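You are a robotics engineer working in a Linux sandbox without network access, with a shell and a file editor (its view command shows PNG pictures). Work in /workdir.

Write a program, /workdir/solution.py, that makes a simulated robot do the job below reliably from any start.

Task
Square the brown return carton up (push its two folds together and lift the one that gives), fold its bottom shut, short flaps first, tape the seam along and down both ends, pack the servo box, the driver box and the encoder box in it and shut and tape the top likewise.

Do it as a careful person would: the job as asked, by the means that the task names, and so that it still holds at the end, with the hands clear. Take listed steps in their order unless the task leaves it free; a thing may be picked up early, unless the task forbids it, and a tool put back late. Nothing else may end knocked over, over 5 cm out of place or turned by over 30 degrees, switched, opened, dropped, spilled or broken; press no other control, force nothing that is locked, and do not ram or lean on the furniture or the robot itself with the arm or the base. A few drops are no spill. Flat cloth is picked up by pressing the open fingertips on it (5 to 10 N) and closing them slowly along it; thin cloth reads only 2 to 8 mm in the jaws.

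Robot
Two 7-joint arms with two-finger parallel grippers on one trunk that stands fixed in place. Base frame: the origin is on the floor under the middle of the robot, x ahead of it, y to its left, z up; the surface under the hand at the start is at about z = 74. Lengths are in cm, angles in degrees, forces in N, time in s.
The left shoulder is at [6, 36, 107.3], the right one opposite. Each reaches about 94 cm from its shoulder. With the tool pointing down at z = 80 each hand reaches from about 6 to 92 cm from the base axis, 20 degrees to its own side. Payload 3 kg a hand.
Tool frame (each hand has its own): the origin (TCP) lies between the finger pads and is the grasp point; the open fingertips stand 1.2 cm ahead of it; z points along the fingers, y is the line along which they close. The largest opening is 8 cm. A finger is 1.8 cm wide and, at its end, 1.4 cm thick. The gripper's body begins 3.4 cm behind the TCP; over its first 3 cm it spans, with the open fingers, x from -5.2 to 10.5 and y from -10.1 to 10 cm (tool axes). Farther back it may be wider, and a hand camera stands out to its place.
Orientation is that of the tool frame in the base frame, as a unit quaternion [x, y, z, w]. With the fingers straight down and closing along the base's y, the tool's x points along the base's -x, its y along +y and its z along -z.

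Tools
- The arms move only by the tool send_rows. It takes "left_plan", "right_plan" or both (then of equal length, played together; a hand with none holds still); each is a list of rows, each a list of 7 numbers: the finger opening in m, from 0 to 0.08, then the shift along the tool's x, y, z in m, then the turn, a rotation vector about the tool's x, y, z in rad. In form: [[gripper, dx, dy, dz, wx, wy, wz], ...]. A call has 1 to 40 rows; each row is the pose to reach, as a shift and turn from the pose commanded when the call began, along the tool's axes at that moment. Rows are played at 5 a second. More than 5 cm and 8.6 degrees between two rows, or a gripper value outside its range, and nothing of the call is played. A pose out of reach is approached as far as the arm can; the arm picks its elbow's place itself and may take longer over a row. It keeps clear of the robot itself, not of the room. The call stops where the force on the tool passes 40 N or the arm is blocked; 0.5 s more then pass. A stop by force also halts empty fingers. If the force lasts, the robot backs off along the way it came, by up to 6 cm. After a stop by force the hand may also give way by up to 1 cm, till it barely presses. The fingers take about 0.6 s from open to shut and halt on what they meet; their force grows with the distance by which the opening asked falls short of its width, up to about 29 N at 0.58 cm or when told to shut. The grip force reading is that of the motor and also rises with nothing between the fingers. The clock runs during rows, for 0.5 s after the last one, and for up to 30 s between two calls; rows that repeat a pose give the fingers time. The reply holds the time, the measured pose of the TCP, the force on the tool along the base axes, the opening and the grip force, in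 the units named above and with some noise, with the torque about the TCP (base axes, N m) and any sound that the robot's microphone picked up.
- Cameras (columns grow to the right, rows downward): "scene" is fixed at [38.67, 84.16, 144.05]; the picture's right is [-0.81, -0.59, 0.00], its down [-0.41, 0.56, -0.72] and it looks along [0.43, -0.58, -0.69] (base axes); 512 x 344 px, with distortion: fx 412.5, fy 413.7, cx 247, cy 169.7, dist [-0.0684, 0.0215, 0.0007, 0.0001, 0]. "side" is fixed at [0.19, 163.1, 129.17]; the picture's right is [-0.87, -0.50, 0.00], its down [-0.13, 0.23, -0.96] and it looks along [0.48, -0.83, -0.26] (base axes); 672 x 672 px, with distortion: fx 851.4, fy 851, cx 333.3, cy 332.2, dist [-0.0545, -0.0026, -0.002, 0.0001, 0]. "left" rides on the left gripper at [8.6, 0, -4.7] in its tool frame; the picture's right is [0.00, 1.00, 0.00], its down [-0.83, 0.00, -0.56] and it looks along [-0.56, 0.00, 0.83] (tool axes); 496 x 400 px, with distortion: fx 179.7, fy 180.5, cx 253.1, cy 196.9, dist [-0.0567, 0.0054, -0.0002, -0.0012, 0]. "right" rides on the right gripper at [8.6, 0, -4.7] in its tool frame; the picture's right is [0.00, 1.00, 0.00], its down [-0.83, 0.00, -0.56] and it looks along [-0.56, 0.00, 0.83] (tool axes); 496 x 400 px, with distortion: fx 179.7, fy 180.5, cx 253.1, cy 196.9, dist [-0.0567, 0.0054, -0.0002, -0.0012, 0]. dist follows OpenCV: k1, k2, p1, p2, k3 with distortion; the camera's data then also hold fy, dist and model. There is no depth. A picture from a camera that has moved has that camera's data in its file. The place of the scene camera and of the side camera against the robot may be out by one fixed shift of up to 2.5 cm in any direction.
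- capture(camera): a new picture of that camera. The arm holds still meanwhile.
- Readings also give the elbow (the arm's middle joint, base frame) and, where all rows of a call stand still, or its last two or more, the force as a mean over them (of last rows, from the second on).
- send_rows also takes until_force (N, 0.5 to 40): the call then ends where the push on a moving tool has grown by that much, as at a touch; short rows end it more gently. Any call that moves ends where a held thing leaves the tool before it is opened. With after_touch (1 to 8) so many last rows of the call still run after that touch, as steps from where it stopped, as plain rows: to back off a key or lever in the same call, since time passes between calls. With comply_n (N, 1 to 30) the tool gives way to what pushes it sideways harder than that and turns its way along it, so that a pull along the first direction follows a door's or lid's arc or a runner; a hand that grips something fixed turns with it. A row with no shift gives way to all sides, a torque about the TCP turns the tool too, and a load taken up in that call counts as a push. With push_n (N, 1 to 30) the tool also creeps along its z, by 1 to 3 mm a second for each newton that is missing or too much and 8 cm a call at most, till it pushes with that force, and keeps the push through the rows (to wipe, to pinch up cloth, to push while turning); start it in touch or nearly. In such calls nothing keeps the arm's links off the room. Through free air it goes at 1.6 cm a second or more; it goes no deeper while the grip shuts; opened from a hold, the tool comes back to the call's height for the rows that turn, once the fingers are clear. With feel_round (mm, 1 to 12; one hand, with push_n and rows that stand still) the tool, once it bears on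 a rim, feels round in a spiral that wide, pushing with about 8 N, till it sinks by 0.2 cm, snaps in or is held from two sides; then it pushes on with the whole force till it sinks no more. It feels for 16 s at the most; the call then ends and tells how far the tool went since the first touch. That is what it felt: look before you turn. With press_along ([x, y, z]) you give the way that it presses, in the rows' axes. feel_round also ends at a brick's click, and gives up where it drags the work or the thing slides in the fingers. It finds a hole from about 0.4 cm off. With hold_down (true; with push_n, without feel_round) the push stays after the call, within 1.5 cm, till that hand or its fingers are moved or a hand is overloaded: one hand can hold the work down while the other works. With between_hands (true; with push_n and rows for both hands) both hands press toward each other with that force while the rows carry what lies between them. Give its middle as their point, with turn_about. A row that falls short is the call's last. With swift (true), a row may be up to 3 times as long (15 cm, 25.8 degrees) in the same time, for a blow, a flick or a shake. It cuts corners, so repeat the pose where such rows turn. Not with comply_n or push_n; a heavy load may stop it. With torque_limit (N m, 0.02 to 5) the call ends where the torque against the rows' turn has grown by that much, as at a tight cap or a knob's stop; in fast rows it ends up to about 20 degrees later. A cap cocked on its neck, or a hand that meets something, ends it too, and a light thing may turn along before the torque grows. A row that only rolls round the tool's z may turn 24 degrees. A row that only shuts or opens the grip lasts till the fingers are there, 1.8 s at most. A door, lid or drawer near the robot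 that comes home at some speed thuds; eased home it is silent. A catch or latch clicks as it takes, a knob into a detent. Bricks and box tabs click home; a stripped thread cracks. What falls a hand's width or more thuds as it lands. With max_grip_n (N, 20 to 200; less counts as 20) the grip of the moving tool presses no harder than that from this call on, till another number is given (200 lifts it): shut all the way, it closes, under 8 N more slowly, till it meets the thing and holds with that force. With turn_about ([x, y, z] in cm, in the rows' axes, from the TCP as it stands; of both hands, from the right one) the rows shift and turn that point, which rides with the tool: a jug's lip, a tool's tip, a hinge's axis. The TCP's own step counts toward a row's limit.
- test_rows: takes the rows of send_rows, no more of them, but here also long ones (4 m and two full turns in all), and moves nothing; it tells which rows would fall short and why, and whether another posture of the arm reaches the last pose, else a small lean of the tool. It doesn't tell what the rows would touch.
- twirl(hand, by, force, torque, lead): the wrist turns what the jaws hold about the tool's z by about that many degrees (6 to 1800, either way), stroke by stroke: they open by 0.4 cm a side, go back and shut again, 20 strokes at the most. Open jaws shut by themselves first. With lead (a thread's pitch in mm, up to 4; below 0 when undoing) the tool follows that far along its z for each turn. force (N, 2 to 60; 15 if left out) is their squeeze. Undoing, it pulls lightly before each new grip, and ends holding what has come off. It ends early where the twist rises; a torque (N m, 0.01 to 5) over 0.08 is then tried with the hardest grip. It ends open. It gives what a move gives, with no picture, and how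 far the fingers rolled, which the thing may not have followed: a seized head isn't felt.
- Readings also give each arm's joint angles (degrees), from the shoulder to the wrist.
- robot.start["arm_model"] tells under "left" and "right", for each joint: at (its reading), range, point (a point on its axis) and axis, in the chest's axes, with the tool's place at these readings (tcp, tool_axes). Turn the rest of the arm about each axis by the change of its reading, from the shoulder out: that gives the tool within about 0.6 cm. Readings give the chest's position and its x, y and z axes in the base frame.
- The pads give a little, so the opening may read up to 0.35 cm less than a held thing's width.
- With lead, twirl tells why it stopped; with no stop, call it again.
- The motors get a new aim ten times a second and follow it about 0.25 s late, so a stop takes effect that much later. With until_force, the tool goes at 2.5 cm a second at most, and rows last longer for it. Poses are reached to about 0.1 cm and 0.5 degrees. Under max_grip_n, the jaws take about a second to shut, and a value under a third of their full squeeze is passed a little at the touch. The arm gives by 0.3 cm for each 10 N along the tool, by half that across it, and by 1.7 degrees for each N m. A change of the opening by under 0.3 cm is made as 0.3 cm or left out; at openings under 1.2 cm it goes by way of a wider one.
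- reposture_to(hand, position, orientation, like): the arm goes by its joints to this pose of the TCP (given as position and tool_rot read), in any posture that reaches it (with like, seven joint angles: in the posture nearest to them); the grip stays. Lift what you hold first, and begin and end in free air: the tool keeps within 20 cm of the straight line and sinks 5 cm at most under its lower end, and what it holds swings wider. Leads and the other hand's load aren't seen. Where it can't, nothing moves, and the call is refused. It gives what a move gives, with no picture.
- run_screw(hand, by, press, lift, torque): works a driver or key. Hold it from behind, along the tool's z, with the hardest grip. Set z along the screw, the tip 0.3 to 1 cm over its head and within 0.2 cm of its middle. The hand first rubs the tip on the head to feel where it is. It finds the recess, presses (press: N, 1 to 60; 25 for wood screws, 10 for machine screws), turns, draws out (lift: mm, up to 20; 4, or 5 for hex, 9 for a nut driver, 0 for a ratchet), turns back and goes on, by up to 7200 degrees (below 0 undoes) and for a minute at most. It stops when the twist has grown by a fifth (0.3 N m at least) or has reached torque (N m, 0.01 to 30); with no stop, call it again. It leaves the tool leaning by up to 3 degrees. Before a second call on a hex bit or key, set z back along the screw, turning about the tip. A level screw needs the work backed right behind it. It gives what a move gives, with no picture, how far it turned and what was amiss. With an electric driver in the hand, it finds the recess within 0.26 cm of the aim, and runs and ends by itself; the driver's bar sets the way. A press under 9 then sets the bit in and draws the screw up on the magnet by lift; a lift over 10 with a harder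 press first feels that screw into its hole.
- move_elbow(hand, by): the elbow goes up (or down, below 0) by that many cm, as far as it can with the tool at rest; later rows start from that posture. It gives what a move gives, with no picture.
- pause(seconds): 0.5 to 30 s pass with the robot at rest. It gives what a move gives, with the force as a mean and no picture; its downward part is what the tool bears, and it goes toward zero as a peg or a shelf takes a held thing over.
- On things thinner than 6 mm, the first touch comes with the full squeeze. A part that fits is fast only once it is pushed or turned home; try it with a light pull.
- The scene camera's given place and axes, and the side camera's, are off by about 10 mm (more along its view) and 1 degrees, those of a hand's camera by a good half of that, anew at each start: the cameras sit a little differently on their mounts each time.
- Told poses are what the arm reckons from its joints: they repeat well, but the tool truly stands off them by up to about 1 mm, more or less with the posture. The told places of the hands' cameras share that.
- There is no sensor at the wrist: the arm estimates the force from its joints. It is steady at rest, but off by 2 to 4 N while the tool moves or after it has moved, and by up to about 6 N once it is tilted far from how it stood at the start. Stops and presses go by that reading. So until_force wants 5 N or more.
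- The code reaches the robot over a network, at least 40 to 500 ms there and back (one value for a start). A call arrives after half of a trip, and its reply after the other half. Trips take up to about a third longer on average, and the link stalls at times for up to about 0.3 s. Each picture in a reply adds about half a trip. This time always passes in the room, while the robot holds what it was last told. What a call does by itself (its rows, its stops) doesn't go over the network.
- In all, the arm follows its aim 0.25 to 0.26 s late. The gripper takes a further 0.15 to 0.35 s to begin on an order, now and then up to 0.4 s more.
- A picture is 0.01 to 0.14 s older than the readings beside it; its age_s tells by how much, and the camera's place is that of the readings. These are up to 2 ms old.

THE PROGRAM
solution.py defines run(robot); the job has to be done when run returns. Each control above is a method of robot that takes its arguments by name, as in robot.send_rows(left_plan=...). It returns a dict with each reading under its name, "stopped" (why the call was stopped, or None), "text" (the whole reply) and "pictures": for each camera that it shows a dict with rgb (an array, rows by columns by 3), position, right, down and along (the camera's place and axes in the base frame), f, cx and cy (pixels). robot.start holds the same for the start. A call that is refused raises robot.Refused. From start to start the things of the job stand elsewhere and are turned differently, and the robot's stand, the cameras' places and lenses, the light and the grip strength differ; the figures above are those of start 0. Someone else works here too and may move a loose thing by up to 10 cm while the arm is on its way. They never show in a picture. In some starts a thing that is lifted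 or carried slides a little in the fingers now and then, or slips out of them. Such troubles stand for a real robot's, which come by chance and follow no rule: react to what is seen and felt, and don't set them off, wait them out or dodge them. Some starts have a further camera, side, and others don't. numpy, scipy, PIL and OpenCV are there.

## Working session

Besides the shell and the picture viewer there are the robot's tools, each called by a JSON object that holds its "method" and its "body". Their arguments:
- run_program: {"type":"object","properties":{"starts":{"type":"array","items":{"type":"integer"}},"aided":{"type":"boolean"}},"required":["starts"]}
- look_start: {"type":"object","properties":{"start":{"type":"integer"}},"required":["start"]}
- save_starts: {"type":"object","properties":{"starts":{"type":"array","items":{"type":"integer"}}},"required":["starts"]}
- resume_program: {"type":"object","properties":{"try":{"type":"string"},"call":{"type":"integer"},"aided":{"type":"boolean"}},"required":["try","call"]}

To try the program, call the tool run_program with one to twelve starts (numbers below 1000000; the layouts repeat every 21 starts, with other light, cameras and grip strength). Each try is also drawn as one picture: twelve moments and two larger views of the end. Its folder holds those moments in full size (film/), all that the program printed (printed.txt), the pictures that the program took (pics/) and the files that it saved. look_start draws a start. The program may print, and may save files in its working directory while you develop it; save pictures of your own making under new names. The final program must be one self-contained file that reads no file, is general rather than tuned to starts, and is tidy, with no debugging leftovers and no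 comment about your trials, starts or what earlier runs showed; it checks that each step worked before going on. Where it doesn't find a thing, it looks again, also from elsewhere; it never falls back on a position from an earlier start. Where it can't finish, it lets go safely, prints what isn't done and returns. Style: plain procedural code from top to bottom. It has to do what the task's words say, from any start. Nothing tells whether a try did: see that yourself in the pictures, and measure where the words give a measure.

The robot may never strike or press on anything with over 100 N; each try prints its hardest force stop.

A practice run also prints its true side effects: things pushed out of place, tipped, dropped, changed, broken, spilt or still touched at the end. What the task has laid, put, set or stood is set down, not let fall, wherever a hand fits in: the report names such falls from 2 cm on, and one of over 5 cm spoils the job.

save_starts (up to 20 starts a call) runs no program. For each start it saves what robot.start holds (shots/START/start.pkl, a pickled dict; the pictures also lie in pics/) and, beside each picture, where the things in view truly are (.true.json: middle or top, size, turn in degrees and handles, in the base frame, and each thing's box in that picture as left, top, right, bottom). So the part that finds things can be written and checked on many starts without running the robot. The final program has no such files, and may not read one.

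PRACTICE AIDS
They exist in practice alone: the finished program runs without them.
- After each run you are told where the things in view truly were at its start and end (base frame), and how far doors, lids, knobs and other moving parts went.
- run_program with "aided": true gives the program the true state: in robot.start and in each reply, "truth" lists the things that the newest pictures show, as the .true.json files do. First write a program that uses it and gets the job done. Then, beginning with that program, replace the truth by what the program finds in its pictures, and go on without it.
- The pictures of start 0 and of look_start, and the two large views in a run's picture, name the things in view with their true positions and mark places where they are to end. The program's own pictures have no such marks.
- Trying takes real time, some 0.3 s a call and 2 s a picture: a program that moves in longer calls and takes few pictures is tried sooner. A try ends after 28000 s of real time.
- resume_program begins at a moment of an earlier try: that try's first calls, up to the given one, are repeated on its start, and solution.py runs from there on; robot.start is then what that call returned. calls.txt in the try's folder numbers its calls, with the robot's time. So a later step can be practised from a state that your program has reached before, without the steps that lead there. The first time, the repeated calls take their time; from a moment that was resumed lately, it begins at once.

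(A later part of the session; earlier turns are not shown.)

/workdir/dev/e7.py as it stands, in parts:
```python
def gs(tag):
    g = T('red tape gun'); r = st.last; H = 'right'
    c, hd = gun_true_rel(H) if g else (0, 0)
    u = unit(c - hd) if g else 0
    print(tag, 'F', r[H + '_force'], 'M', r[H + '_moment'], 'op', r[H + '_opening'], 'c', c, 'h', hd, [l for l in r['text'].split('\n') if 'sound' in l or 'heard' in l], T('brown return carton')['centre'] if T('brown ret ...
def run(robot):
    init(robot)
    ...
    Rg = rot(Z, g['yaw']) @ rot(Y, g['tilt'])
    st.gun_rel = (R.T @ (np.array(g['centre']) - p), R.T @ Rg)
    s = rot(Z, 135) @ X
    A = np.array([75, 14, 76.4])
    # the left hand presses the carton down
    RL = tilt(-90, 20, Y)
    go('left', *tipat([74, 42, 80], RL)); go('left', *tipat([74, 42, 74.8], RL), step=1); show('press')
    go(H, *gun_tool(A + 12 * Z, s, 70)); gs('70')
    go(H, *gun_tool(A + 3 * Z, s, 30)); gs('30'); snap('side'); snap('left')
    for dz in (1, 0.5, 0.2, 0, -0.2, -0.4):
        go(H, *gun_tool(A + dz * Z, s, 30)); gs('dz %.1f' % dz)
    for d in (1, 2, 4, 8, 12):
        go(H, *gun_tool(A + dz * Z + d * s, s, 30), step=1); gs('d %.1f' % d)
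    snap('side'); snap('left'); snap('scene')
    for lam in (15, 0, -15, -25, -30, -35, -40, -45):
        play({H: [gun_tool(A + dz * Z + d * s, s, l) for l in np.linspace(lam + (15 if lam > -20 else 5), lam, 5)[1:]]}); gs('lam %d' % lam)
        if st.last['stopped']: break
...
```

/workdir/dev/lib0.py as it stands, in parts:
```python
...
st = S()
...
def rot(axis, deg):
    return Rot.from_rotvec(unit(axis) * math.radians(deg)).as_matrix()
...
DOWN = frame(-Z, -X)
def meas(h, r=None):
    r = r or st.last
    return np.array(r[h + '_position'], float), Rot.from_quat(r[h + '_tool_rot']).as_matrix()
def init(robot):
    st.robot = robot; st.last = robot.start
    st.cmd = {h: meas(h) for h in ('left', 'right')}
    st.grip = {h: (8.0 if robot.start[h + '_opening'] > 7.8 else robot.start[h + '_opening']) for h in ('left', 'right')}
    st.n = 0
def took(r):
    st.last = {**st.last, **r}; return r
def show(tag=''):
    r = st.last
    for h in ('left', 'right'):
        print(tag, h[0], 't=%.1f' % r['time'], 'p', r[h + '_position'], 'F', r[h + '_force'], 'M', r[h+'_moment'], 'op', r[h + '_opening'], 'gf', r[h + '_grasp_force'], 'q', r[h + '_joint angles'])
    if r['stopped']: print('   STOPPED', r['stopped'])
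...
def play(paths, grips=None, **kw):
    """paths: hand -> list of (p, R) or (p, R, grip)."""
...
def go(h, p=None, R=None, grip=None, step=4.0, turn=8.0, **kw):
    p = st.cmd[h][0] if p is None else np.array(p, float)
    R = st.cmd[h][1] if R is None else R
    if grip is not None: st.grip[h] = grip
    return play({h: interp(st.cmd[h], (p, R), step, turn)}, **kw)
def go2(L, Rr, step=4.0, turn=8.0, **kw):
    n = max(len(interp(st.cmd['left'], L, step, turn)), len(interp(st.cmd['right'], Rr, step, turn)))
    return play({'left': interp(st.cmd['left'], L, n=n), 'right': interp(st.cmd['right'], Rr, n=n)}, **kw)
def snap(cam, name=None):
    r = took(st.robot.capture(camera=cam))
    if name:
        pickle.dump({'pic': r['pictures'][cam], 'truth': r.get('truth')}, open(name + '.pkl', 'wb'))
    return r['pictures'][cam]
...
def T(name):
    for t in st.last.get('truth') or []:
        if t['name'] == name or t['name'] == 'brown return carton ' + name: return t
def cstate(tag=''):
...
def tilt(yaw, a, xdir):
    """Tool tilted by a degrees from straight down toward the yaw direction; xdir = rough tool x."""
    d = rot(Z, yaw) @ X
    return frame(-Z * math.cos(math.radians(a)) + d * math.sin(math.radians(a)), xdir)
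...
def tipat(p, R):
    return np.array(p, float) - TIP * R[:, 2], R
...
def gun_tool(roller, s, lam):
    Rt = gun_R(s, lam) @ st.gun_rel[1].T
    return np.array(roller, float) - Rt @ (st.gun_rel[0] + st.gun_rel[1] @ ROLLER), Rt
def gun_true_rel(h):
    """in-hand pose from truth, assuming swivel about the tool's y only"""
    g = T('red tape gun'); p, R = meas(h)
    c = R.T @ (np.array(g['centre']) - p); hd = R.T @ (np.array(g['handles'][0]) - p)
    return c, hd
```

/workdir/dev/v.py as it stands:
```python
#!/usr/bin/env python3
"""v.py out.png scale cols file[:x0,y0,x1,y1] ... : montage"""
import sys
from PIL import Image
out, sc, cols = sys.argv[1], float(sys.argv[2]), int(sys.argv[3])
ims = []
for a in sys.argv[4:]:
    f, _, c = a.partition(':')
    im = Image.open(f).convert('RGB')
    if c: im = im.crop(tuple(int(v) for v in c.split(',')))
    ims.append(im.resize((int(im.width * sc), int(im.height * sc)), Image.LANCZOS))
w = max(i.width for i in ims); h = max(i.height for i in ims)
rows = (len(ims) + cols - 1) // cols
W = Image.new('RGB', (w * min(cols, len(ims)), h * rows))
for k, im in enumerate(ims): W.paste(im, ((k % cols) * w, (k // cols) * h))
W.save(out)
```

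{"method": "run_program", "body": {"starts": [11], "aided": true}}

```text
start 11: the program ran to its end; ended at 57 s after 42 calls; force stops 0; side effects: pk carton left is still touched; pk carton left top is still touched; pk gun is still touched; picture: runs/010_start11/film.png
truly, at the start (base frame, cm): brown return carton middle [72.3, 36.0, 74.2], turned -90.0 degrees; servo box middle [75.7, 68.7, 76.1], turned -180.0 degrees; brown return carton inside top [68.3, 36.0, 81.3], turned -90.0 degrees; driver box middle [67.7, 57.2, 75.5], turned -73.0 degrees; encoder box middle [64.7, -14.8, 75.7], turned -165.0 degrees; brown return carton right bottom flap middle [64.5, 19.0, 74.4], turned to -0.0 degrees (shut 90.0, open 0.0); brown return carton back bottom flap middle [64.2, 22.0, 75.1], turned to 0.0 degrees (shut 90.0, open 0.0); brown return carton left bottom flap middle [64.5, 39.0, 74.8], turned to 0.0 degrees (shut 90.0, open 0.0); red tape gun middle [75.2, 2.4, 76.9], turned 2.0 degrees; brown return carton front bottom flap middle [64.2, 36.0, 74.2], turned to 0.0 degrees (shut 90.0, open 0.0); brown return carton right wall middle [72.3, 19.0, 74.4], turned to 2.0 degrees (shut 90.0, open 0.0); brown return carton back wall middle [72.3, 22.0, 75.1], turned to 178.0 degrees (shut 90.0, open 0.0); brown return carton left wall middle [72.3, 39.0, 74.8], turned to 2.0 degrees (shut 90.0, open 0.0)
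truly, at the end (base frame, cm): brown return carton middle [72.3, 36.0, 74.2], turned -90.0 degrees; servo box middle [75.7, 68.7, 76.1], turned -180.0 degrees; brown return carton inside top [68.4, 36.0, 81.3], turned -90.0 degrees; driver box middle [67.7, 57.2, 75.5], turned -73.0 degrees; encoder box middle [64.7, -14.8, 75.7], turned -165.0 degrees; brown return carton left wall middle [72.3, 39.0, 74.8], turned to 2.0 degrees (shut 90.0, open 0.0); red tape gun middle [76.3, 12.0, 89.3], turned 134.0 degrees; brown return carton left top flap middle [80.1, 39.0, 74.8], turned to 0.3 degrees (shut 90.0, open 0.0); brown return carton front top flap middle [80.5, 36.0, 74.2], turned to -0.0 degrees (shut 90.0, open 0.0); brown return carton left bottom flap middle [64.6, 39.0, 74.8], turned to 0.0 degrees (shut 90.0, open 0.0); brown return carton front bottom flap middle [64.2, 36.0, 74.2], turned to 0.0 degrees (shut 90.0, open 0.0); brown return carton back wall middle [72.3, 22.0, 75.1], turned to 178.0 degrees (shut 90.0, open 0.0); brown return carton right top flap middle [80.1, 19.0, 74.4], turned to -0.0 degrees (shut 90.0, open 0.0); brown return carton back top flap middle [80.5, 22.0, 75.1], turned to 0.0 degrees (shut 90.0, open 0.0); brown return carton right wall middle [72.3, 19.0, 74.4], turned to 2.0 degrees (shut 90.0, open 0.0); brown return carton back bottom flap middle [64.2, 22.0, 75.1], turned to 0.0 degrees (shut 90.0, open 0.0)
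truly, parts that move: brown return carton right bottom flap turns from 90 (shut) to 0 (open) degrees: -0 at the start, -0 to -0 on the way, -0 at the end; brown return carton back bottom flap turns from 90 (shut) to 0 (open) degrees: 0 at the start, 0 to 0 on the way, 0 at the end; brown return carton left bottom flap turns from 90 (shut) to 0 (open) degrees: 0 at the start, 0 to 0 on the way, 0 at the end; brown return carton front bottom flap turns from 90 (shut) to 0 (open) degrees: 0 at the start, 0 to 0 on the way, 0 at the end; brown return carton right wall turns from 90 (shut) to 0 (open) degrees: 2 at the start, 2 to 2 on the way, 2 at the end; brown return carton back wall turns from 90 (shut) to 0 (open) degrees: 178 at the start, 178 to 178 on the way, 178 at the end; brown return carton left wall turns from 90 (shut) to 0 (open) degrees: 2 at the start, 2 to 2 on the way, 2 at the end; brown return carton right top flap turns from 90 (shut) to 0 (open) degrees: -0 at the start, -0 to -0 on the way, -0 at the end
01 -1.51] [] [72.3, 36.0, 74.2]
dz 0.5 F [-4.4, -6.5, -4.8] M [0.25, 0.15, 0.3] op 2.18 c [-4.1   1.74  1.31] h [ 4.78  0.06 -1.57] [] [72.3, 36.0, 74.2]
dz 0.2 F [-4.3, -7.6, -4.9] M [0.32, 0.13, 0.26] op 2.18 c [-4.18  1.79  1.38] h [ 4.71  0.03 -1.61] [] [72.3, 36.0, 74.2]
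dz 0.0 F [-4.0, -8.1, -4.4] M [0.32, 0.17, 0.54] op 2.18 c [-4.09  1.74  1.38] h [ 4.79  0.05 -1.53] [] [72.3, 36.0, 74.2]
dz -0.2 F [-5.5, -9.5, -5.8] M [0.46, -0.04, 0.49] op 2.18 c [-4.11  1.74  1.34] h [ 4.77  0.05 -1.57] [] [72.3, 36.0, 74.2]
dz -0.4 F [-5.6, -9.5, -5.8] M [0.47, -0.04, 0.47] op 2.18 c [-4.11  1.72  1.35] h [ 4.77  0.03 -1.57] [] [72.3, 36.0, 74.2]
d 1.0 F [-4.3, -7.9, -6.0] M [0.42, 0.15, 0.38] op 2.18 c [-4.11  1.7   1.38] h [ 4.76  0.01 -1.53] [] [72.3, 36.0, 74.2]
d 2.0 F [-4.3, -8.3, -6.8] M [0.41, 0.0, 0.51] op 2.18 c [-4.12  1.7   1.39] h [ 4.76  0.01 -1.53] [] [72.3, 36.0, 74.2]
d 4.0 F [-4.6, -9.5, -6.3] M [0.52, -0.04, 0.62] op 2.18 c [-4.15  1.72  1.39] h [ 4.73  0.02 -1.51] [] [72.3, 36.0, 74.2]
d 8.0 F [-5.5, -7.4, -5.5] M [0.38, -0.01, 0.32] op 2.18 c [-4.14  1.74  1.33] h [ 4.74  0.05 -1.57] [] [72.3, 36.0, 74.2]
d 12.0 F [-4.2, -8.4, -7.1] M [0.51, 0.0, 0.42] op 2.18 c [-4.17  1.74  1.38] h [ 4.71  0.04 -1.52] [] [72.3, 36.0, 74.2]
lam 15 F [-4.4, -6.6, -2.5] M [0.14, 0.27, 0.13] op 2.18 c [-4.13  1.77  1.28] h [ 4.7   0.01 -1.58] [] [72.3, 36.0, 74.2]
lam 0 F [-3.7, -8.3, -4.6] M [0.29, -0.07, 0.47] op 2.18 c [-4.11  1.78  1.39] h [ 4.78  0.03 -1.52] [] [72.3, 36.0, 74.2]
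lam -15 F [-4.9, -8.6, -5.2] M [0.24, -0.02, 0.28] op 2.18 c [-4.19  1.75  1.39] h [ 4.69 -0.02 -1.53] [] [72.3, 36.0, 74.2]
lam -25 F [-3.7, -8.4, -4.1] M [0.17, -0.14, 0.28] op 2.18 c [-4.14  1.75  1.33] h [ 4.74  0.13 -1.53] [] [72.3, 36.0, 74.2]
lam -30 F [-5.5, -8.6, -4.0] M [0.06, -0.05, 0.26] op 2.18 c [-4.17  1.82  1.39] h [ 4.75  0.02 -1.51] [] [72.3, 36.0, 74.2]
lam -35 F [-4.6, -7.7, -3.5] M [0.01, -0.07, 0.15] op 2.18 c [-4.16  1.83  1.39] h [ 4.77  0.06 -1.54] [] [72.3, 36.0, 74.2]
lam -40 F [-3.7, -8.6, -3.5] M [-0.04, -0.07, 0.17] op 2.18 c [-4.13  1.8   1.35] h [ 4.74  0.01 -1.54] [] [72.3, 36.0, 74.2]
lam -45 F [-5.4, -10.0, 4.7] M [0.22, -0.05, 0.27] op 2.18 c [-4.09  1.79  1.35] h [ 4.77  0.07 -1.56] [] [72.3, 36.0, 74.2]
up2 F [-3.8, -9.4, -3.3] M [0.16, -0.06, 0.29] op 2.18 c [-4.16  1.81  1.37] h [ 4.72  0.03 -1.56] [] [72.3, 36.0, 74.2]
up6 F [-4.2, -8.2, -6.4] M [0.23, -0.35, 0.21] op 2.18 c [-4.23  1.75  1.35] h [ 4.73  0.05 -1.51] [] [72.3, 36.0, 74.2]
```

```bash
cd /workdir/runs/010_start11; head -14 printed.txt | cut -c1-200; cd pics; S=($(ls *_side.png)); L=($(ls *_left.png)); /workdir/dev/v.py /workdir/view/a.png 1.0 3 ${S[2]}:100,100,596,500 ${S[3]}:100,100,596,500 ${S[4]}:100,100,596,500 ${L[1]} ${L[2]} ${L[3]}
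```

```text
 l t=5.5 p [63.96, 42.02, 100.1] F [0.1, 0.4, 1.0] M [-0.06, 0.03, 0.03] op 8.0 gf 0.1 q [-21.5, 10.5, 16.1, 116.4, -3.6, 53.5, -3.4]
 r t=5.5 p [71.0, 0.48, 76.95] F [-0.4, -2.1, 0.1] M [0.11, 0.02, 0.01] op 4.99 gf 0.1 q [31.5, 54.0, -2.1, 85.5, -10.0, 28.6, 36.9]
gripped F [-0.5, -3.2, 3.0] M [0.02, 0.45, -0.06] op 2.18 c [-4.15  1.7   1.04] h [ 4.95  0.   -1.17] [] [72.3, 36.0, 74.2]
lift3 F [-1.7, -3.3, -4.9] M [0.27, 0.16, 0.08] op 2.18 c [-4.17  1.75  0.99] h [ 4.94 -0.05 -1.18] [] [72.3, 36.0, 74.2]
lift F [-0.1, -1.4, -3.1] M [0.0, 0.3, -0.02] op 2.18 c [-4.09  1.7   1.01] h [ 4.9   0.01 -1.21] [] [72.3, 36.0, 74.2]
lift F [-0.1, -1.4, -3.1] M [0.0, 0.3, -0.02] op 2.18 c [-4.09  1.7   1.01] h [ 4.9   0.01 -1.21] [] [72.3, 36.0, 74.2]
{'name': 'red tape gun', 'centre': [70.1, 2.2, 94.9], 'size': [30.7, 12.5, 5.8], 'yaw': 2.0, 'tilt': 0, 'foot_top_z': [92.0, 97.9], 'handles': [[60.9, 0.2, 94.9]]}
press l t=18.1 p [74.0, 42.48, 76.34] F [0.7, 0.7, 5.9] M [-0.11, 0.14, 0.18] op 7.96 gf 0.0 q [-34.4, 56.2, 30.3, 89.4, -8.0, 44.2, -99.2]
press r t=18.1 p [65.94, 0.35, 94.95] F [-0.7, -1.7, -3.3] M [0.16, 0.3, -0.06] op 2.18 gf 32.1 q [33.7, 28.3, -1.7, 100.8, -9.9, 39.2, 37.5]
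70 F [-4.2, -8.3, -5.7] M [0.29, 0.18, 0.59] op 2.18 c [-4.11  1.72  1.42] h [ 4.72 -0.02 -1.55] [] [72.4, 36.0, 74.2]
30 F [-4.8, -5.9, -5.0] M [0.3, -0.05, 0.18] op 2.18 c [-4.14  1.77  1.34] h [ 4.72  0.01 -1.56] [] [72.3, 36.0, 74.2]
dz 1.0 F [-4.9, -7.3, -6.6] M [0.37, -0.04, 0.33] op 2.18 c [-4.13  1.75  1.4 ] h [ 4.74  0.01 -1.51] [] [72.3, 36.0, 74.2]
dz 0.5 F [-4.4, -6.5, -4.8] M [0.25, 0.15, 0.3] op 2.18 c [-4.1   1.74  1.31] h [ 4.78  0.06 -1.57] [] [72.3, 36.0, 74.2]
dz 0.2 F [-4.3, -7.6, -4.9] M [0.32, 0.13, 0.26] op 2.18 c [-4.18  1.79  1.38] h [ 4.71  0.03 -1.61] [] [72.3, 36.0, 74.2]
```

View /workdir/view/a.png

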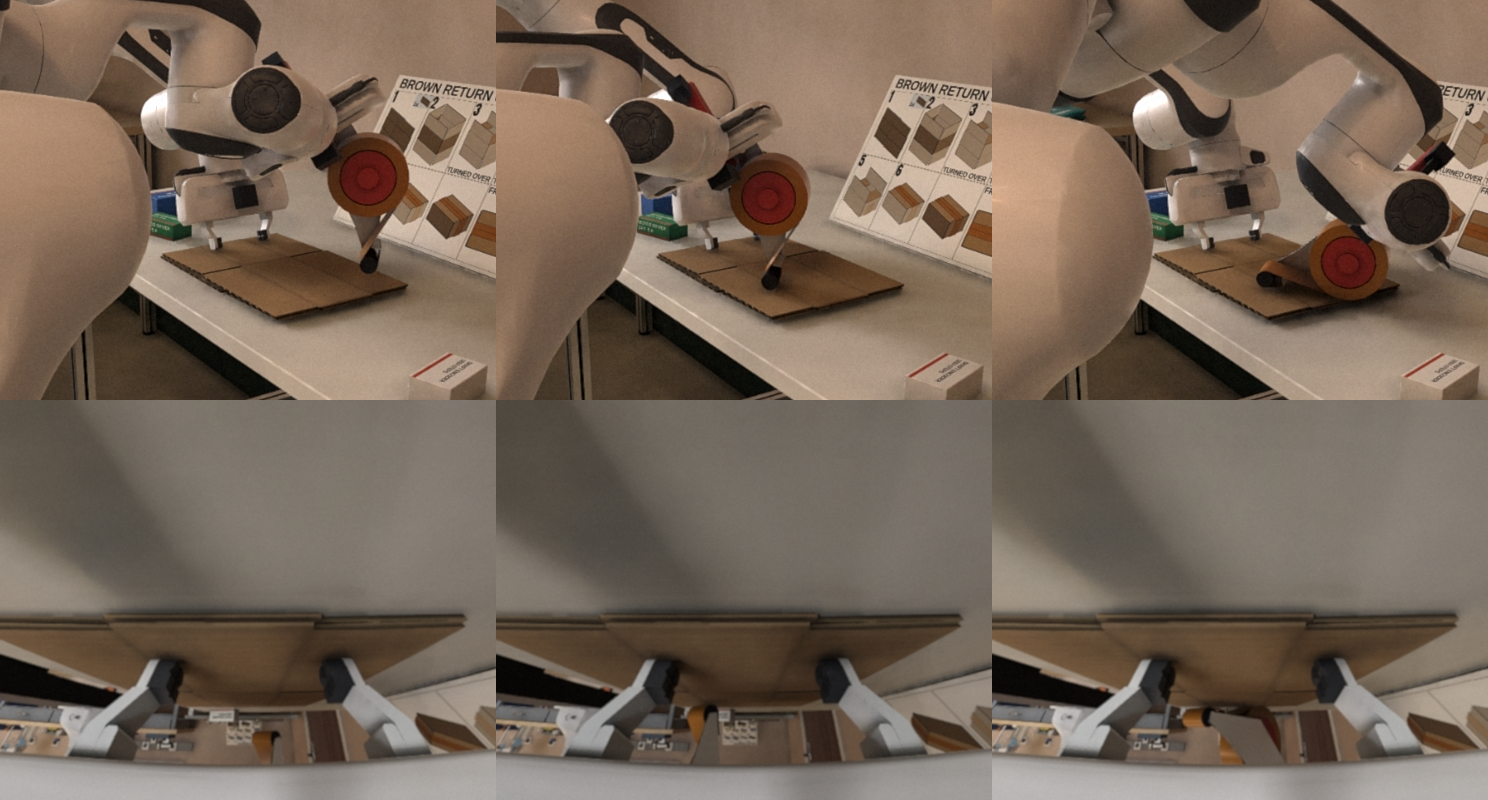

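```bash
cd /workdir/dev && cat /workdir/runs/010_start11/calls.txt | head -16 | tr '\n' ';'; python3 - <<'EOF'
s=open('e7.py').read()
a=s.index("    go(H, *gun_tool(A + 3 * Z")
s=s[:a]+'''    go(H, *gun_tool(A + 3 * Z, s, 10)); gs('10')
    c, hd = gun_true_rel(H); sw = math.degrees(math.atan2(c[2] - hd[2], hd[0] - c[0])); print('swivel', sw)
    Rg = rot(Y, sw) @ np.column_stack([-X, Y, -Z]); st.gun_rel = (c, Rg)
    go(H, *gun_tool(A + 1 * Z, s, 10)); gs('10')
    F0 = np.array(took(robot.pause(seconds=1))[H + '_force']); M0 = np.array(st.last[H + '_moment'])
    def df(tag):
        r = took(robot.pause(seconds=0.6)); F = np.array(r[H + '_force']) - F0; M = np.array(r[H + '_moment']) - M0
        c, hd = gun_true_rel(H)
        print(tag, 'Fs %.1f Fw %.1f Fz %.1f Mw %.2f' % (F @ s, F @ np.cross(Z, s), F[2], M @ np.cross(Z, s)), 'op', r[H + '_opening'], c, hd, [k for k in r if 'sound' in k or 'heard' in k]); return F
    for dz in np.arange(0.4, -2.5, -0.2):
        go(H, *gun_tool(A + dz * Z, s, 10))
        if df('dz %.1f' % dz)[2] > 5: break
    snap('side')
    for d in (1, 2, 3, 4, 8, 12):
        go(H, *gun_tool(A + dz * Z + d * s, s, 10), step=0.5); df('d %.1f' % d)
    snap('side'); snap('scene')
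    last = 10
    for lam in (0, -10, -20, -25, -30, -35, -38):
        play({H: [gun_tool(A + dz * Z + d * s, s, l) for l in np.linspace(last, lam, 5)[1:]]}); df('lam %d' % lam); last = lam
        if st.last['stopped']: break
    snap('side')
    for k in range(8):
        go(H, st.cmd[H][0] + 0.6 * Z, step=0.3); df('up%d' % k)
        if k == 2: snap('side')
    snap('side'); snap('left'); snap('scene')
'''
s=s.replace("[l for l in r['text'].split('\\n') if 'sound' in l or 'heard' in l], T('brown return carton')['centre'] if T('brown return carton') else ''","''")
open('e7.py','w').write(s)
s=open('lib0.py').read()
s=s.replace("    st.last = {**st.last, **r}; return r","""    st.last = {**st.last, **r}
    for l in r['text'].split('\\n'):
        if not l.startswith(('left_', 'right_', 'time', 'chest', 'left joints', 'right joints')) and l != r['stopped'] and 'picture' not in l and l.strip() and r['stopped'] is None: print('   >>', l[:150])
    return r""")
open('lib0.py','w').write(s)
EOF
cat lib0.py e7.py > ../solution.py
```

```text
1 3.0 s send_rows;2 5.5 s send_rows;3 7.4 s send_rows;4 8.3 s send_rows;5 10.3 s send_rows;6 12.6 s send_rows;7 12.9 s capture;8 16.2 s send_rows;9 18.1 s send_rows;10 23.4 s send_rows;11 25.2 s send_rows;12 25.4 s capture;13 25.7 s capture;14 26.7 s send_rows;15 27.8 s send_rows;16 28.8 s send_rows;
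```

{"method": "run_program", "body": {"starts": [11], "aided": true}}

```text
start 11: the program ran to its end; ended at 102 s after 77 calls; force stops 0; side effects: pk carton left is still touched; pk carton left top is still touched; pk gun is still touched; picture: runs/011_start11/film.png
truly, at the start (base frame, cm): brown return carton middle [72.3, 36.0, 74.2], turned -90.0 degrees; servo box middle [75.7, 68.7, 76.1], turned -180.0 degrees; brown return carton inside top [68.3, 36.0, 81.3], turned -90.0 degrees; driver box middle [67.7, 57.2, 75.5], turned -73.0 degrees; encoder box middle [64.7, -14.8, 75.7], turned -165.0 degrees; brown return carton right bottom flap middle [64.5, 19.0, 74.4], turned to -0.0 degrees (shut 90.0, open 0.0); brown return carton back bottom flap middle [64.2, 22.0, 75.1], turned to 0.0 degrees (shut 90.0, open 0.0); brown return carton left bottom flap middle [64.5, 39.0, 74.8], turned to 0.0 degrees (shut 90.0, open 0.0); red tape gun middle [75.2, 2.4, 76.9], turned 2.0 degrees; brown return carton front bottom flap middle [64.2, 36.0, 74.2], turned to 0.0 degrees (shut 90.0, open 0.0); brown return carton right wall middle [72.3, 19.0, 74.4], turned to 2.0 degrees (shut 90.0, open 0.0); brown return carton back wall middle [72.3, 22.0, 75.1], turned to 178.0 degrees (shut 90.0, open 0.0); brown return carton left wall middle [72.3, 39.0, 74.8], turned to 2.0 degrees (shut 90.0, open 0.0)
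truly, at the end (base frame, cm): brown return carton middle [72.3, 36.0, 74.2], turned -90.0 degrees; servo box middle [75.7, 68.7, 76.1], turned -180.0 degrees; brown return carton inside top [68.3, 36.0, 81.3], turned -90.0 degrees; driver box middle [67.7, 57.2, 75.5], turned -73.0 degrees; encoder box middle [64.7, -14.8, 75.7], turned -165.0 degrees; brown return carton left wall middle [72.3, 39.1, 74.8], turned to 2.0 degrees (shut 90.0, open 0.0); brown return carton left top flap middle [80.0, 39.1, 74.8], turned to 0.3 degrees (shut 90.0, open 0.0); red tape gun middle [75.8, 12.2, 89.0], turned 142.0 degrees; brown return carton front top flap middle [80.4, 36.0, 74.2], turned to -0.0 degrees (shut 90.0, open 0.0); brown return carton left bottom flap middle [64.5, 39.1, 74.8], turned to 0.0 degrees (shut 90.0, open 0.0); brown return carton front bottom flap middle [64.2, 36.0, 74.2], turned to 0.0 degrees (shut 90.0, open 0.0); brown return carton back wall middle [72.3, 22.1, 75.1], turned to 178.0 degrees (shut 90.0, open 0.0); brown return carton right top flap middle [80.0, 19.0, 74.4], turned to -0.0 degrees (shut 90.0, open 0.0); brown return carton right wall middle [72.3, 19.0, 74.4], turned to 2.0 degrees (shut 90.0, open 0.0); brown return carton back top flap middle [80.4, 22.1, 75.1], turned to 0.0 degrees (shut 90.0, open 0.0); brown return carton back bottom flap middle [64.2, 22.1, 75.0], turned to 0.5 degrees (shut 90.0, open 0.0)
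truly, parts that move: brown return carton right bottom flap turns from 90 (shut) to 0 (open) degrees: -0 at the start, -0.1 to -0 on the way, -0.1 at the end; brown return carton back bottom flap turns from 90 (shut) to 0 (open) degrees: 0 at the start, 0 to 0.5 on the way, 0.5 at the end; brown return carton left bottom flap turns from 90 (shut) to 0 (open) degrees: 0 at the start, 0 to 0 on the way, 0 at the end; brown return carton front bottom flap turns from 90 (shut) to 0 (open) degrees: 0 at the start, 0 to 0 on the way, 0 at the end; brown return carton right wall turns from 90 (shut) to 0 (open) degrees: 2 at the start, 2 to 2 on the way, 2 at the end; brown return carton back wall turns from 90 (shut) to 0 (open) degrees: 178 at the start, 178 to 178 on the way, 178 at the end; brown return carton left wall turns from 90 (shut) to 0 (open) degrees: 2 at the start, 2 to 2 on the way, 2 at the end; brown return carton right top flap turns from 90 (shut) to 0 (open) degrees: -0 at the start, -0 to -0 on the way, -0 at the end
  0.04 -1.52] []
dz 0.2 Fs -0.6 Fw -0.3 Fz 0.5 Mw -0.18 op 2.18 [-4.21  1.74  1.38] [ 4.68  0.   -1.56] []
dz 0.0 Fs -0.7 Fw -0.0 Fz 0.4 Mw -0.13 op 2.18 [-4.24  1.72  1.36] [ 4.65 -0.02 -1.58] []
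dz -0.2 Fs -0.8 Fw 1.4 Fz -0.4 Mw -0.10 op 2.18 [-4.2   1.67  1.42] [ 4.65  0.   -1.58] []
dz -0.4 Fs -1.1 Fw 1.6 Fz -0.6 Mw -0.20 op 2.18 [-4.15  1.7   1.37] [ 4.74 -0.03 -1.56] []
dz -0.6 Fs -0.7 Fw 2.3 Fz -0.5 Mw -0.09 op 2.18 [-4.17  1.7   1.41] [ 4.72 -0.04 -1.53] []
dz -0.8 Fs -0.5 Fw 1.9 Fz 5.2 Mw -0.11 op 2.18 [-4.13  1.73  1.39] [ 4.64  0.03 -1.54] []
   >> taken
d 1.0 Fs -1.1 Fw 2.4 Fz 5.7 Mw 0.06 op 2.18 [-4.16  1.76  1.34] [ 4.7  -0.02 -1.47] []
d 2.0 Fs -1.1 Fw 2.8 Fz 6.2 Mw -0.03 op 2.18 [-4.13  1.7   1.35] [ 4.68 -0.02 -1.54] []
d 3.0 Fs -2.7 Fw 2.4 Fz 8.3 Mw 0.10 op 2.18 [-4.19  1.72  1.34] [ 4.64  0.03 -1.53] []
d 4.0 Fs -2.6 Fw 1.9 Fz 8.6 Mw 0.05 op 2.18 [-4.16  1.76  1.37] [ 4.66  0.06 -1.52] []
d 8.0 Fs -1.3 Fw 1.1 Fz 8.9 Mw 0.19 op 2.18 [-4.14  1.75  1.41] [ 4.67 -0.02 -1.53] []
d 12.0 Fs -2.2 Fw -1.2 Fz 10.9 Mw 0.21 op 2.18 [-4.13  1.73  1.39] [ 4.68 -0.02 -1.55] []
   >> taken
   >> taken
lam 0 Fs -1.8 Fw 0.1 Fz 12.7 Mw -0.21 op 2.18 [-4.14  1.78  1.36] [ 4.68  0.07 -1.5 ] []
lam -10 Fs -1.8 Fw -0.4 Fz 10.4 Mw -0.51 op 2.18 [-4.19  1.77  1.43] [ 4.67  0.06 -1.58] []
lam -20 Fs -1.4 Fw -0.6 Fz 8.0 Mw -0.76 op 2.22 [-4.13  1.76  1.37] [ 4.69  0.06 -1.52] []
lam -25 Fs -0.1 Fw 0.5 Fz 7.9 Mw -0.82 op 2.22 [-4.21  1.74  1.43] [ 4.68  0.05 -1.51] []
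lam -30 Fs 0.9 Fw 1.1 Fz 4.8 Mw -0.49 op 2.22 [-4.2   1.65  1.39] [ 4.72  0.12 -1.56] []
lam -35 Fs -2.4 Fw 1.7 Fz 5.8 Mw -0.82 op 2.22 [-4.19  1.71  1.36] [ 4.71  0.1  -1.5 ] []
lam -38 Fs -1.8 Fw 1.3 Fz 5.3 Mw -0.71 op 2.22 [-4.24  1.69  1.42] [ 4.68  0.13 -1.54] []
   >> taken
up0 Fs -2.1 Fw 1.9 Fz 0.6 Mw -0.02 op 2.18 [-4.18  1.7   1.4 ] [ 4.69  0.05 -1.54] []
up1 Fs -1.0 Fw 1.7 Fz -0.7 Mw 0.10 op 2.18 [-4.14  1.76  1.37] [ 4.65 -0.01 -1.54] []
up2 Fs -1.8 Fw 2.9 Fz -1.0 Mw 0.12 op 2.18 [-4.12  1.77  1.36] [ 4.67  0.01 -1.55] []
   >> taken
up3 Fs -2.3 Fw 2.1 Fz 0.0 Mw 0.10 op 2.18 [-4.22  1.75  1.42] [ 4.72  0.04 -1.56] []
up4 Fs -1.8 Fw 1.6 Fz -0.5 Mw 0.03 op 2.18 [-4.26  1.74  1.42] [ 4.69  0.03 -1.56] []
up5 Fs -0.4 Fw 1.4 Fz -1.0 Mw 0.14 op 2.18 [-4.24  1.78  1.39] [ 4.71  0.06 -1.58] []
up6 Fs -0.1 Fw 1.9 Fz -1.4 Mw 0.20 op 2.18 [-4.26  1.77  1.41] [ 4.69  0.05 -1.57] []
up7 Fs -0.2 Fw 2.3 Fz -0.1 Mw 0.19 op 2.18 [-4.23  1.78  1.46] [ 4.72  0.06 -1.52] []
   >> taken
   >> taken
   >> taken
```

```bash
sed -i "s/'left joints', 'right joints'))/'left joints', 'right joints', 'taken'))/" /workdir/dev/lib0.py; cd /workdir/runs/011_start11/pics; S=($(ls *_side.png)); echo ${S[@]}; A=""; for k in 2 3 4 5 6; do A="$A ${S[$k]}:280,260,530,440"; done; /workdir/dev/v.py /workdir/view/a.png 2.0 3 $A
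```

```text
000_side.png 009_side.png 035_side.png 051_side.png 070_side.png 079_side.png 092_side.png
```

View /workdir/view/a.png

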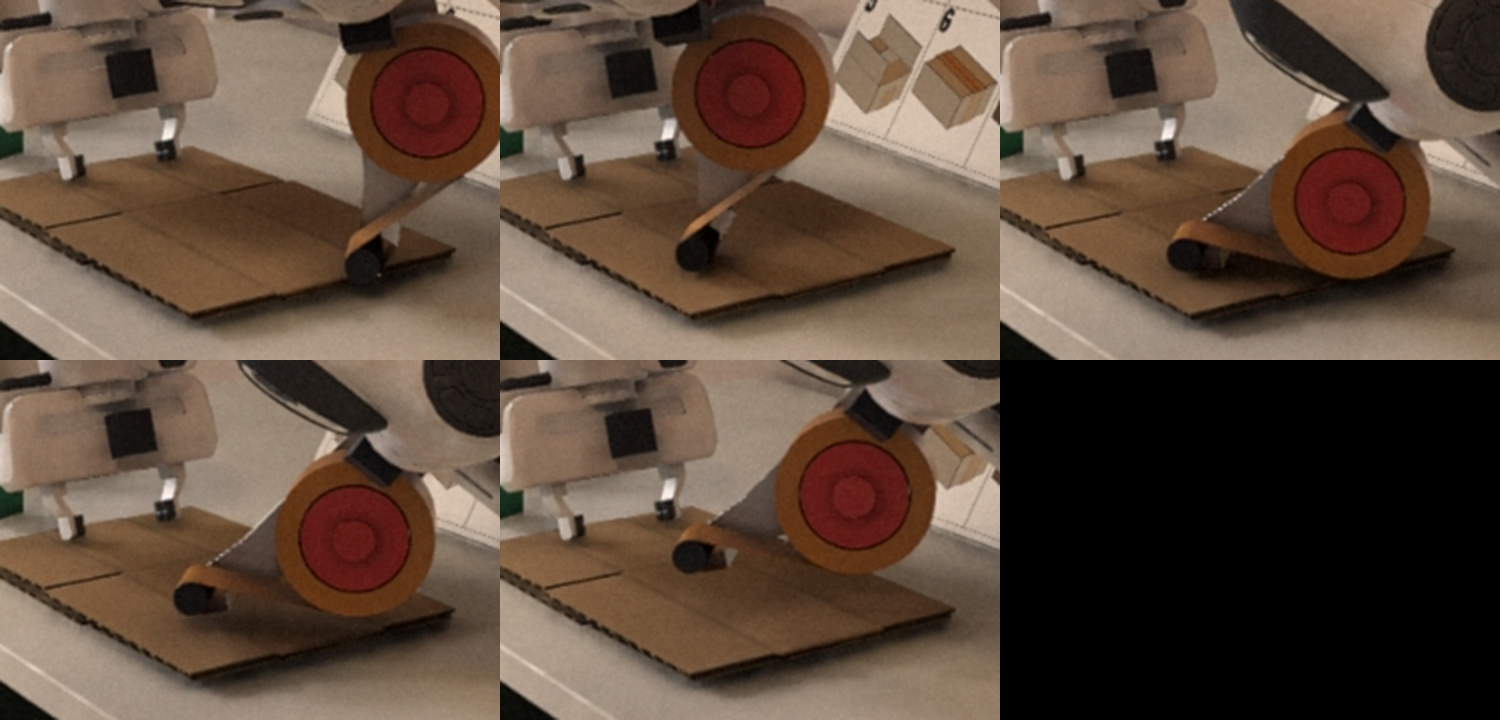

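```bash
cd /workdir/dev
cat > e6.py <<'EOF'
def run(robot):
    init(robot)
    c = T('brown return carton'); C = np.array(c['centre']); yaw = c['yaw']
    e = rot(Z, yaw) @ X
    P = C + 7 * e
    R = rot(Z, yaw + 90) @ DOWN
    go('right', [50, -10, 100])
    go('left', [P[0], P[1], 80], R)
    go('left', [P[0], P[1], 75], until_force=6)
    z = meas('left')[0][2]
    go('left', [P[0], P[1], z - 0.4]); show('pressed')
    go('left', [67, 26, z - 0.4], DOWN, step=1.5); cstate('drag')
    go('left', [67, 26, 85]); snap('scene'); cstate()
    c = T('brown return carton'); C = np.array(c['centre']); yaw = c['yaw']
    e = rot(Z, yaw) @ X
    RL = tilt(yaw, 22, -e); RR = tilt(yaw + 180, 20, -e)
    L0 = C - 12.5 * e; R0 = C + 26.5 * e
    L0[2] = R0[2] = 74.5
    st.grip['left'] = st.grip['right'] = 4
    go2(tipat(L0 + 8 * Z, RL), tipat(R0 + 8 * Z, RR))
    go2(tipat(L0, RL), tipat(R0, RR), step=2); show('down'); cstate()
    for d in np.arange(1, 2.6, 0.15):
        go2(tipat(L0 + d * e, RL), tipat(R0 - d * e, RR)); cstate('in %.2f' % d)
        if st.last['stopped'] or abs(st.last['left_force'][1]) > 10: break
    snap('side'); snap('right')
    Lp = L0 + d * e; Rp = R0 - d * e
    for th in [4, 7, 10, 15, 20, 30, 40, 50, 60, 70]:
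        a = math.radians(th)
        go2(tipat(Lp + e * 14 * (1 - math.cos(a)), RL), tipat(Rp + Z * 14 * (math.sin(a) - 0.035), RR), step=1); cstate('th %d' % th)
        if st.last['stopped']: break
        if th in (20, 70): snap('side'); snap('right')
    go2((st.cmd['left'][0] - 3 * e, RL), (st.cmd['right'][0] + 5 * e + 2 * Z, RR), step=1); cstate('released')
    took(robot.pause(seconds=5)); cstate('5s'); snap('side')
EOF
cat lib0.py e6.py > ../solution.py
```

```text
(no output)
```

{"method": "run_program", "body": {"starts": [6], "aided": true}}

```text
start 6: the program ran to its end; ended at 56 s after 36 calls; force stops 1, the hardest at 45 N; side effects: none; picture: runs/012_start6/film.png
truly, at the start (base frame, cm): brown return carton middle [73.8, 34.0, 74.2], turned -99.0 degrees; servo box middle [65.6, 67.5, 76.1], turned 174.0 degrees; brown return carton inside top [69.9, 34.6, 81.3], turned -99.0 degrees; driver box middle [84.7, 67.3, 75.5], turned -116.0 degrees; encoder box middle [74.3, -18.6, 75.7], turned 60.0 degrees; brown return carton right bottom flap middle [63.5, 18.5, 74.4], turned to -0.0 degrees (shut 90.0, open 0.0); brown return carton back bottom flap middle [63.5, 21.5, 75.1], turned to 0.0 degrees (shut 90.0, open 0.0); brown return carton back wall middle [71.6, 20.2, 75.1], turned to 178.0 degrees (shut 90.0, open 0.0); brown return carton back top flap middle [79.6, 18.9, 75.1], turned to 0.0 degrees (shut 90.0, open 0.0); brown return carton front bottom flap middle [65.8, 35.3, 74.2], turned to 0.0 degrees (shut 90.0, open 0.0); red tape gun middle [82.2, -1.8, 76.9], turned 3.0 degrees; brown return carton left bottom flap middle [66.6, 38.2, 74.8], turned to 0.0 degrees (shut 90.0, open 0.0)
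truly, at the end (base frame, cm): brown return carton middle [67.3, 31.1, 74.2], turned -92.0 degrees; servo box middle [65.6, 67.5, 76.1], turned 174.0 degrees; brown return carton inside top [63.4, 31.3, 81.3], turned -92.0 degrees; driver box middle [84.7, 67.3, 75.5], turned -116.0 degrees; encoder box middle [74.3, -18.6, 75.7], turned 60.0 degrees; brown return carton left wall middle [67.4, 34.1, 74.8], turned to 2.0 degrees (shut 90.0, open 0.0); brown return carton left bottom flap middle [59.7, 34.4, 74.8], turned to 0.1 degrees (shut 90.0, open 0.0); brown return carton left top flap middle [75.2, 33.9, 74.8], turned to 0.1 degrees (shut 90.0, open 0.0); brown return carton front bottom flap middle [59.2, 31.4, 74.2], turned to 0.0 degrees (shut 90.0, open 0.0); brown return carton front top flap middle [75.5, 30.9, 74.2], turned to 0.0 degrees (shut 90.0, open 0.0); brown return carton back wall middle [66.9, 17.2, 75.1], turned to 178.0 degrees (shut 90.0, open 0.0); brown return carton right bottom flap middle [59.1, 14.4, 74.4], turned to 0.1 degrees (shut 90.0, open 0.0); red tape gun middle [82.2, -1.8, 76.9], turned 3.0 degrees; brown return carton back top flap middle [75.0, 16.9, 75.0], turned to 0.3 degrees (shut 90.0, open 0.0); brown return carton back bottom flap middle [58.8, 17.4, 75.0], turned to 0.3 degrees (shut 90.0, open 0.0); carton leaflet middle [104.0, 34.4, 87.3], turned -93.0 degrees
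truly, parts that move: brown return carton right bottom flap turns from 90 (shut) to 0 (open) degrees: -0 at the start, -0 to 0.1 on the way, 0.1 at the end; brown return carton back bottom flap turns from 90 (shut) to 0 (open) degrees: 0 at the start, 0 to 0.3 on the way, 0.3 at the end; brown return carton back wall turns from 90 (shut) to 0 (open) degrees: 178 at the start, 178 to 178 on the way, 178 at the end; brown return carton back top flap turns from 90 (shut) to 0 (open) degrees: 0 at the start, 0 to 0.3 on the way, 0.3 at the end; brown return carton front bottom flap turns from 90 (shut) to 0 (open) degrees: 0 at the start, 0 to 0 on the way, 0 at the end; brown return carton left bottom flap turns from 90 (shut) to 0 (open) degrees: 0 at the start, 0 to 0.1 on the way, 0.1 at the end; brown return carton left wall turns from 90 (shut) to 0 (open) degrees: 2 at the start, 2 to 2.1 on the way, 2 at the end; brown return carton front top flap turns from 90 (shut) to 0 (open) degrees: 0 at the start, 0 to 0 on the way, 0 at the end
 74.2] y-91 t0 bbf=0 btf=0 bw=178 fbf=0 ftf=0 lbf=0 ltf=0 lw=2 rbf=-0 | FL [0.0, -1.2, -0.4] FR [-0.3, -2.5, 1.0]
in 1.90 C[67.2, 33.1, 74.2] y-91 t0 bbf=0 btf=0 bw=178 fbf=0 ftf=0 lbf=0 ltf=0 lw=2 rbf=-0 | FL [0.0, -0.1, -0.2] FR [-0.1, -3.3, 1.0]
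in 2.05 C[67.2, 33.2, 74.2] y-91 t0 bbf=0 btf=0 bw=178 fbf=0 ftf=0 lbf=0 ltf=0 lw=2 rbf=-0 | FL [-0.7, 1.9, 0.3] FR [-0.2, -5.2, 0.8]
in 2.20 C[67.2, 33.2, 74.2] y-91 t0 bbf=0 btf=0 bw=178 fbf=0 ftf=0 lbf=0 ltf=0 lw=2 rbf=-0 | FL [-0.5, 2.7, 1.0] FR [-0.3, -7.6, 1.4]
in 2.35 C[67.3, 33.3, 74.2] y-91 t0 bbf=0 btf=0 bw=178 fbf=0 ftf=0 lbf=0 ltf=0 lw=2 rbf=-0 | FL [-1.0, 5.4, 2.2] FR [-0.3, -9.9, 2.0]
in 2.50 C[67.3, 33.4, 74.2] y-91 t0 bbf=0 btf=0 bw=178 fbf=0 ftf=0 lbf=0 ltf=0 lw=2 rbf=-0 | FL [-1.4, 6.5, 3.7] FR [-0.6, -11.8, 2.5]
th 4 C[67.3, 33.4, 74.3] y-91 t1 bbf=0 btf=0 bw=178 fbf=0 ftf=0 lbf=0 ltf=0 lw=2 rbf=-0 | FL [-1.0, 6.5, 3.2] FR [0.3, -10.0, -0.7]
th 7 C[67.3, 33.4, 74.5] y-91 t2 bbf=0 btf=0 bw=178 fbf=0 ftf=0 lbf=0 ltf=0 lw=2 rbf=-0 | FL [-0.8, 7.5, 3.2] FR [-1.8, -8.1, -0.2]
th 10 C[67.3, 33.4, 74.7] y-91 t3 bbf=0 btf=0 bw=178 fbf=0 ftf=0 lbf=0 ltf=0 lw=2 rbf=-0 | FL [-0.7, 7.3, 3.7] FR [-2.6, -6.7, 1.2]
th 15 C[67.3, 33.3, 75.1] y-91 t5 bbf=0 btf=0 bw=178 fbf=0 ftf=0 lbf=0 ltf=0 lw=2 rbf=-0 | FL [0.1, 8.2, 4.4] FR [-3.8, -8.6, 2.4]
th 20 C[67.3, 33.1, 75.4] y-91 t7 bbf=0 btf=0 bw=178 fbf=0 ftf=0 lbf=0 ltf=0 lw=2 rbf=-0 | FL [0.8, 8.5, 4.7] FR [-2.2, -11.4, 1.9]
th 30 C[67.4, 32.7, 76.1] y-91 t11 bbf=0 btf=0 bw=178 fbf=0 ftf=0 lbf=0 ltf=0 lw=2 rbf=-0 | FL [0.6, 12.3, 7.2] FR [-1.9, -12.0, 1.0]
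th 40 C[67.4, 32.1, 76.7] y-91 t15 bbf=0 btf=0 bw=178 fbf=0 ftf=0 lbf=0 ltf=0 lw=2 rbf=-0 | FL [0.6, 14.7, 9.9] FR [-1.8, -18.0, 4.5]
th 50 C[67.5, 31.4, 77.3] y-91 t18 bbf=0 btf=0 bw=178 fbf=0 ftf=0 lbf=0 ltf=0 lw=2 rbf=-0 | FL [-1.1, 23.8, 13.0] FR [-1.6, -20.6, 5.9]
   stopped: stopped in row 3 (left hand): the force on the tool passed its limit at 45 N (the readings are from after the stop); the commanded pose is now the measured one
th 60 C[67.3, 31.1, 74.2] y-92 t0 bbf=0 btf=0 bw=178 fbf=0 ftf=0 lbf=0 ltf=0 lw=2 rbf=0 | FL [0.4, -1.6, -0.9] FR [-2.1, 0.0, 1.6]
   >> stops so far: 1, the hardest at 45 N
released C[67.3, 31.1, 74.2] y-92 t0 bbf=0 btf=0 bw=178 fbf=0 ftf=0 lbf=0 ltf=0 lw=2 rbf=0 | FL [0.3, -1.0, -0.7] FR [-3.3, 0.8, 1.4]
   >> stops so far: 1, the hardest at 45 N
5s C[67.3, 31.1, 74.2] y-92 t0 bbf=0 btf=0 bw=178 fbf=0 ftf=0 lbf=0 ltf=0 lw=2 rbf=0 | FL [0.3, -0.8, -0.8] FR [-3.3, 0.8, 1.5]
```

```bash
cd /workdir/dev && head -8 ../runs/012_start6/calls.txt | tr '\n' ';'; sed -i "s/'right joints', 'taken'))/'right joints', 'taken', 'stops so far'))/" lib0.py; cat > e8.py <<'EOF'
def wall():
    for n in ('left wall', 'right wall'):
        if T(n): return T(n)['now']
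    if T('back wall'): return 180 - T('back wall')['now']
def run(robot):
    init(robot); snap('scene')
    for (aL, hL, aR, hR) in [(10, 0.03, 20, 0.25), (3, 0.03, 20, 0.25), (10, 0.03, 25, 0.35), (10, 0.03, 12, 0.2), (0, 0.05, 0, 0.2)]:
        c = T('brown return carton'); C = np.array(c['centre']); yaw = c['yaw']
        e = rot(Z, yaw) @ X
        RL = tilt(yaw, aL, -e); RR = tilt(yaw + 180, aR, -e)
        L0 = C - 11.6 * e; R0 = C + 25.6 * e
        L0[2] = 74 + hL + 0.9 * math.sin(math.radians(aL)); R0[2] = 74 + hR + 0.9 * math.sin(math.radians(aR))
        st.grip['left'] = st.grip['right'] = 4
        if st.cmd['left'][0][2] > 80: go2(tipat(L0 + 8 * Z, RL), tipat(R0 + 8 * Z, RR))
        go2(tipat(L0, RL), tipat(R0, RR), step=2)
        F0 = np.array(st.last['left_force']), np.array(st.last['right_force']); print('---', aL, hL, aR, hR, F0)
        def F(): return ((np.array(st.last['right_force']) - F0[1]) @ e - (np.array(st.last['left_force']) - F0[0]) @ e) / 2
        up = 0
        for d in np.arange(0.6, 2.0, 0.12):
            go2(tipat(L0 + d * e, RL), tipat(R0 - d * e + up * Z, RR)); print('d %.2f up %.1f F %.1f wall %.1f tilt %s' % (d, up, F(), wall(), T('brown return carton')['tilt']))
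            if st.last['stopped'] or F() > 26 or wall() > 4: break
            if F() > 4: up = min(1.2, up + 0.6)
        if wall() > 4: break
        go2(tipat(L0 + 0.8 * e, RL), tipat(R0 - 0.8 * e, RR)); go2(tipat(L0, RL), tipat(R0, RR))
    else: return
    Lp = L0 + d * e; Rp = R0 - d * e
    for th in [10, 15, 20, 30, 40, 50, 60, 70]:
        a = math.radians(th)
        go2(tipat(Lp + e * 14 * (1 - math.cos(a)), tilt(yaw, min(22, th), -e)), tipat(Rp + Z * 14 * (math.sin(a) - 0.035), RR), step=1); cstate('th %d' % th)
        if st.last['stopped']: break
        if th in (20, 70): snap('side'); snap('right')
    go2((st.cmd['left'][0] - 3 * e, st.cmd['left'][1]), (st.cmd['right'][0] + 5 * e + 2 * Z, RR), step=1); cstate('released')
    took(robot.pause(seconds=5)); cstate('5s'); snap('side')
EOF
cat lib0.py e8.py > ../solution.py
```

```text
1 2.3 s send_rows;2 7.0 s send_rows;3 9.9 s send_rows;4 11.0 s send_rows;5 12.7 s send_rows;6 14.3 s send_rows;7 14.7 s capture;8 18.2 s send_rows;
```

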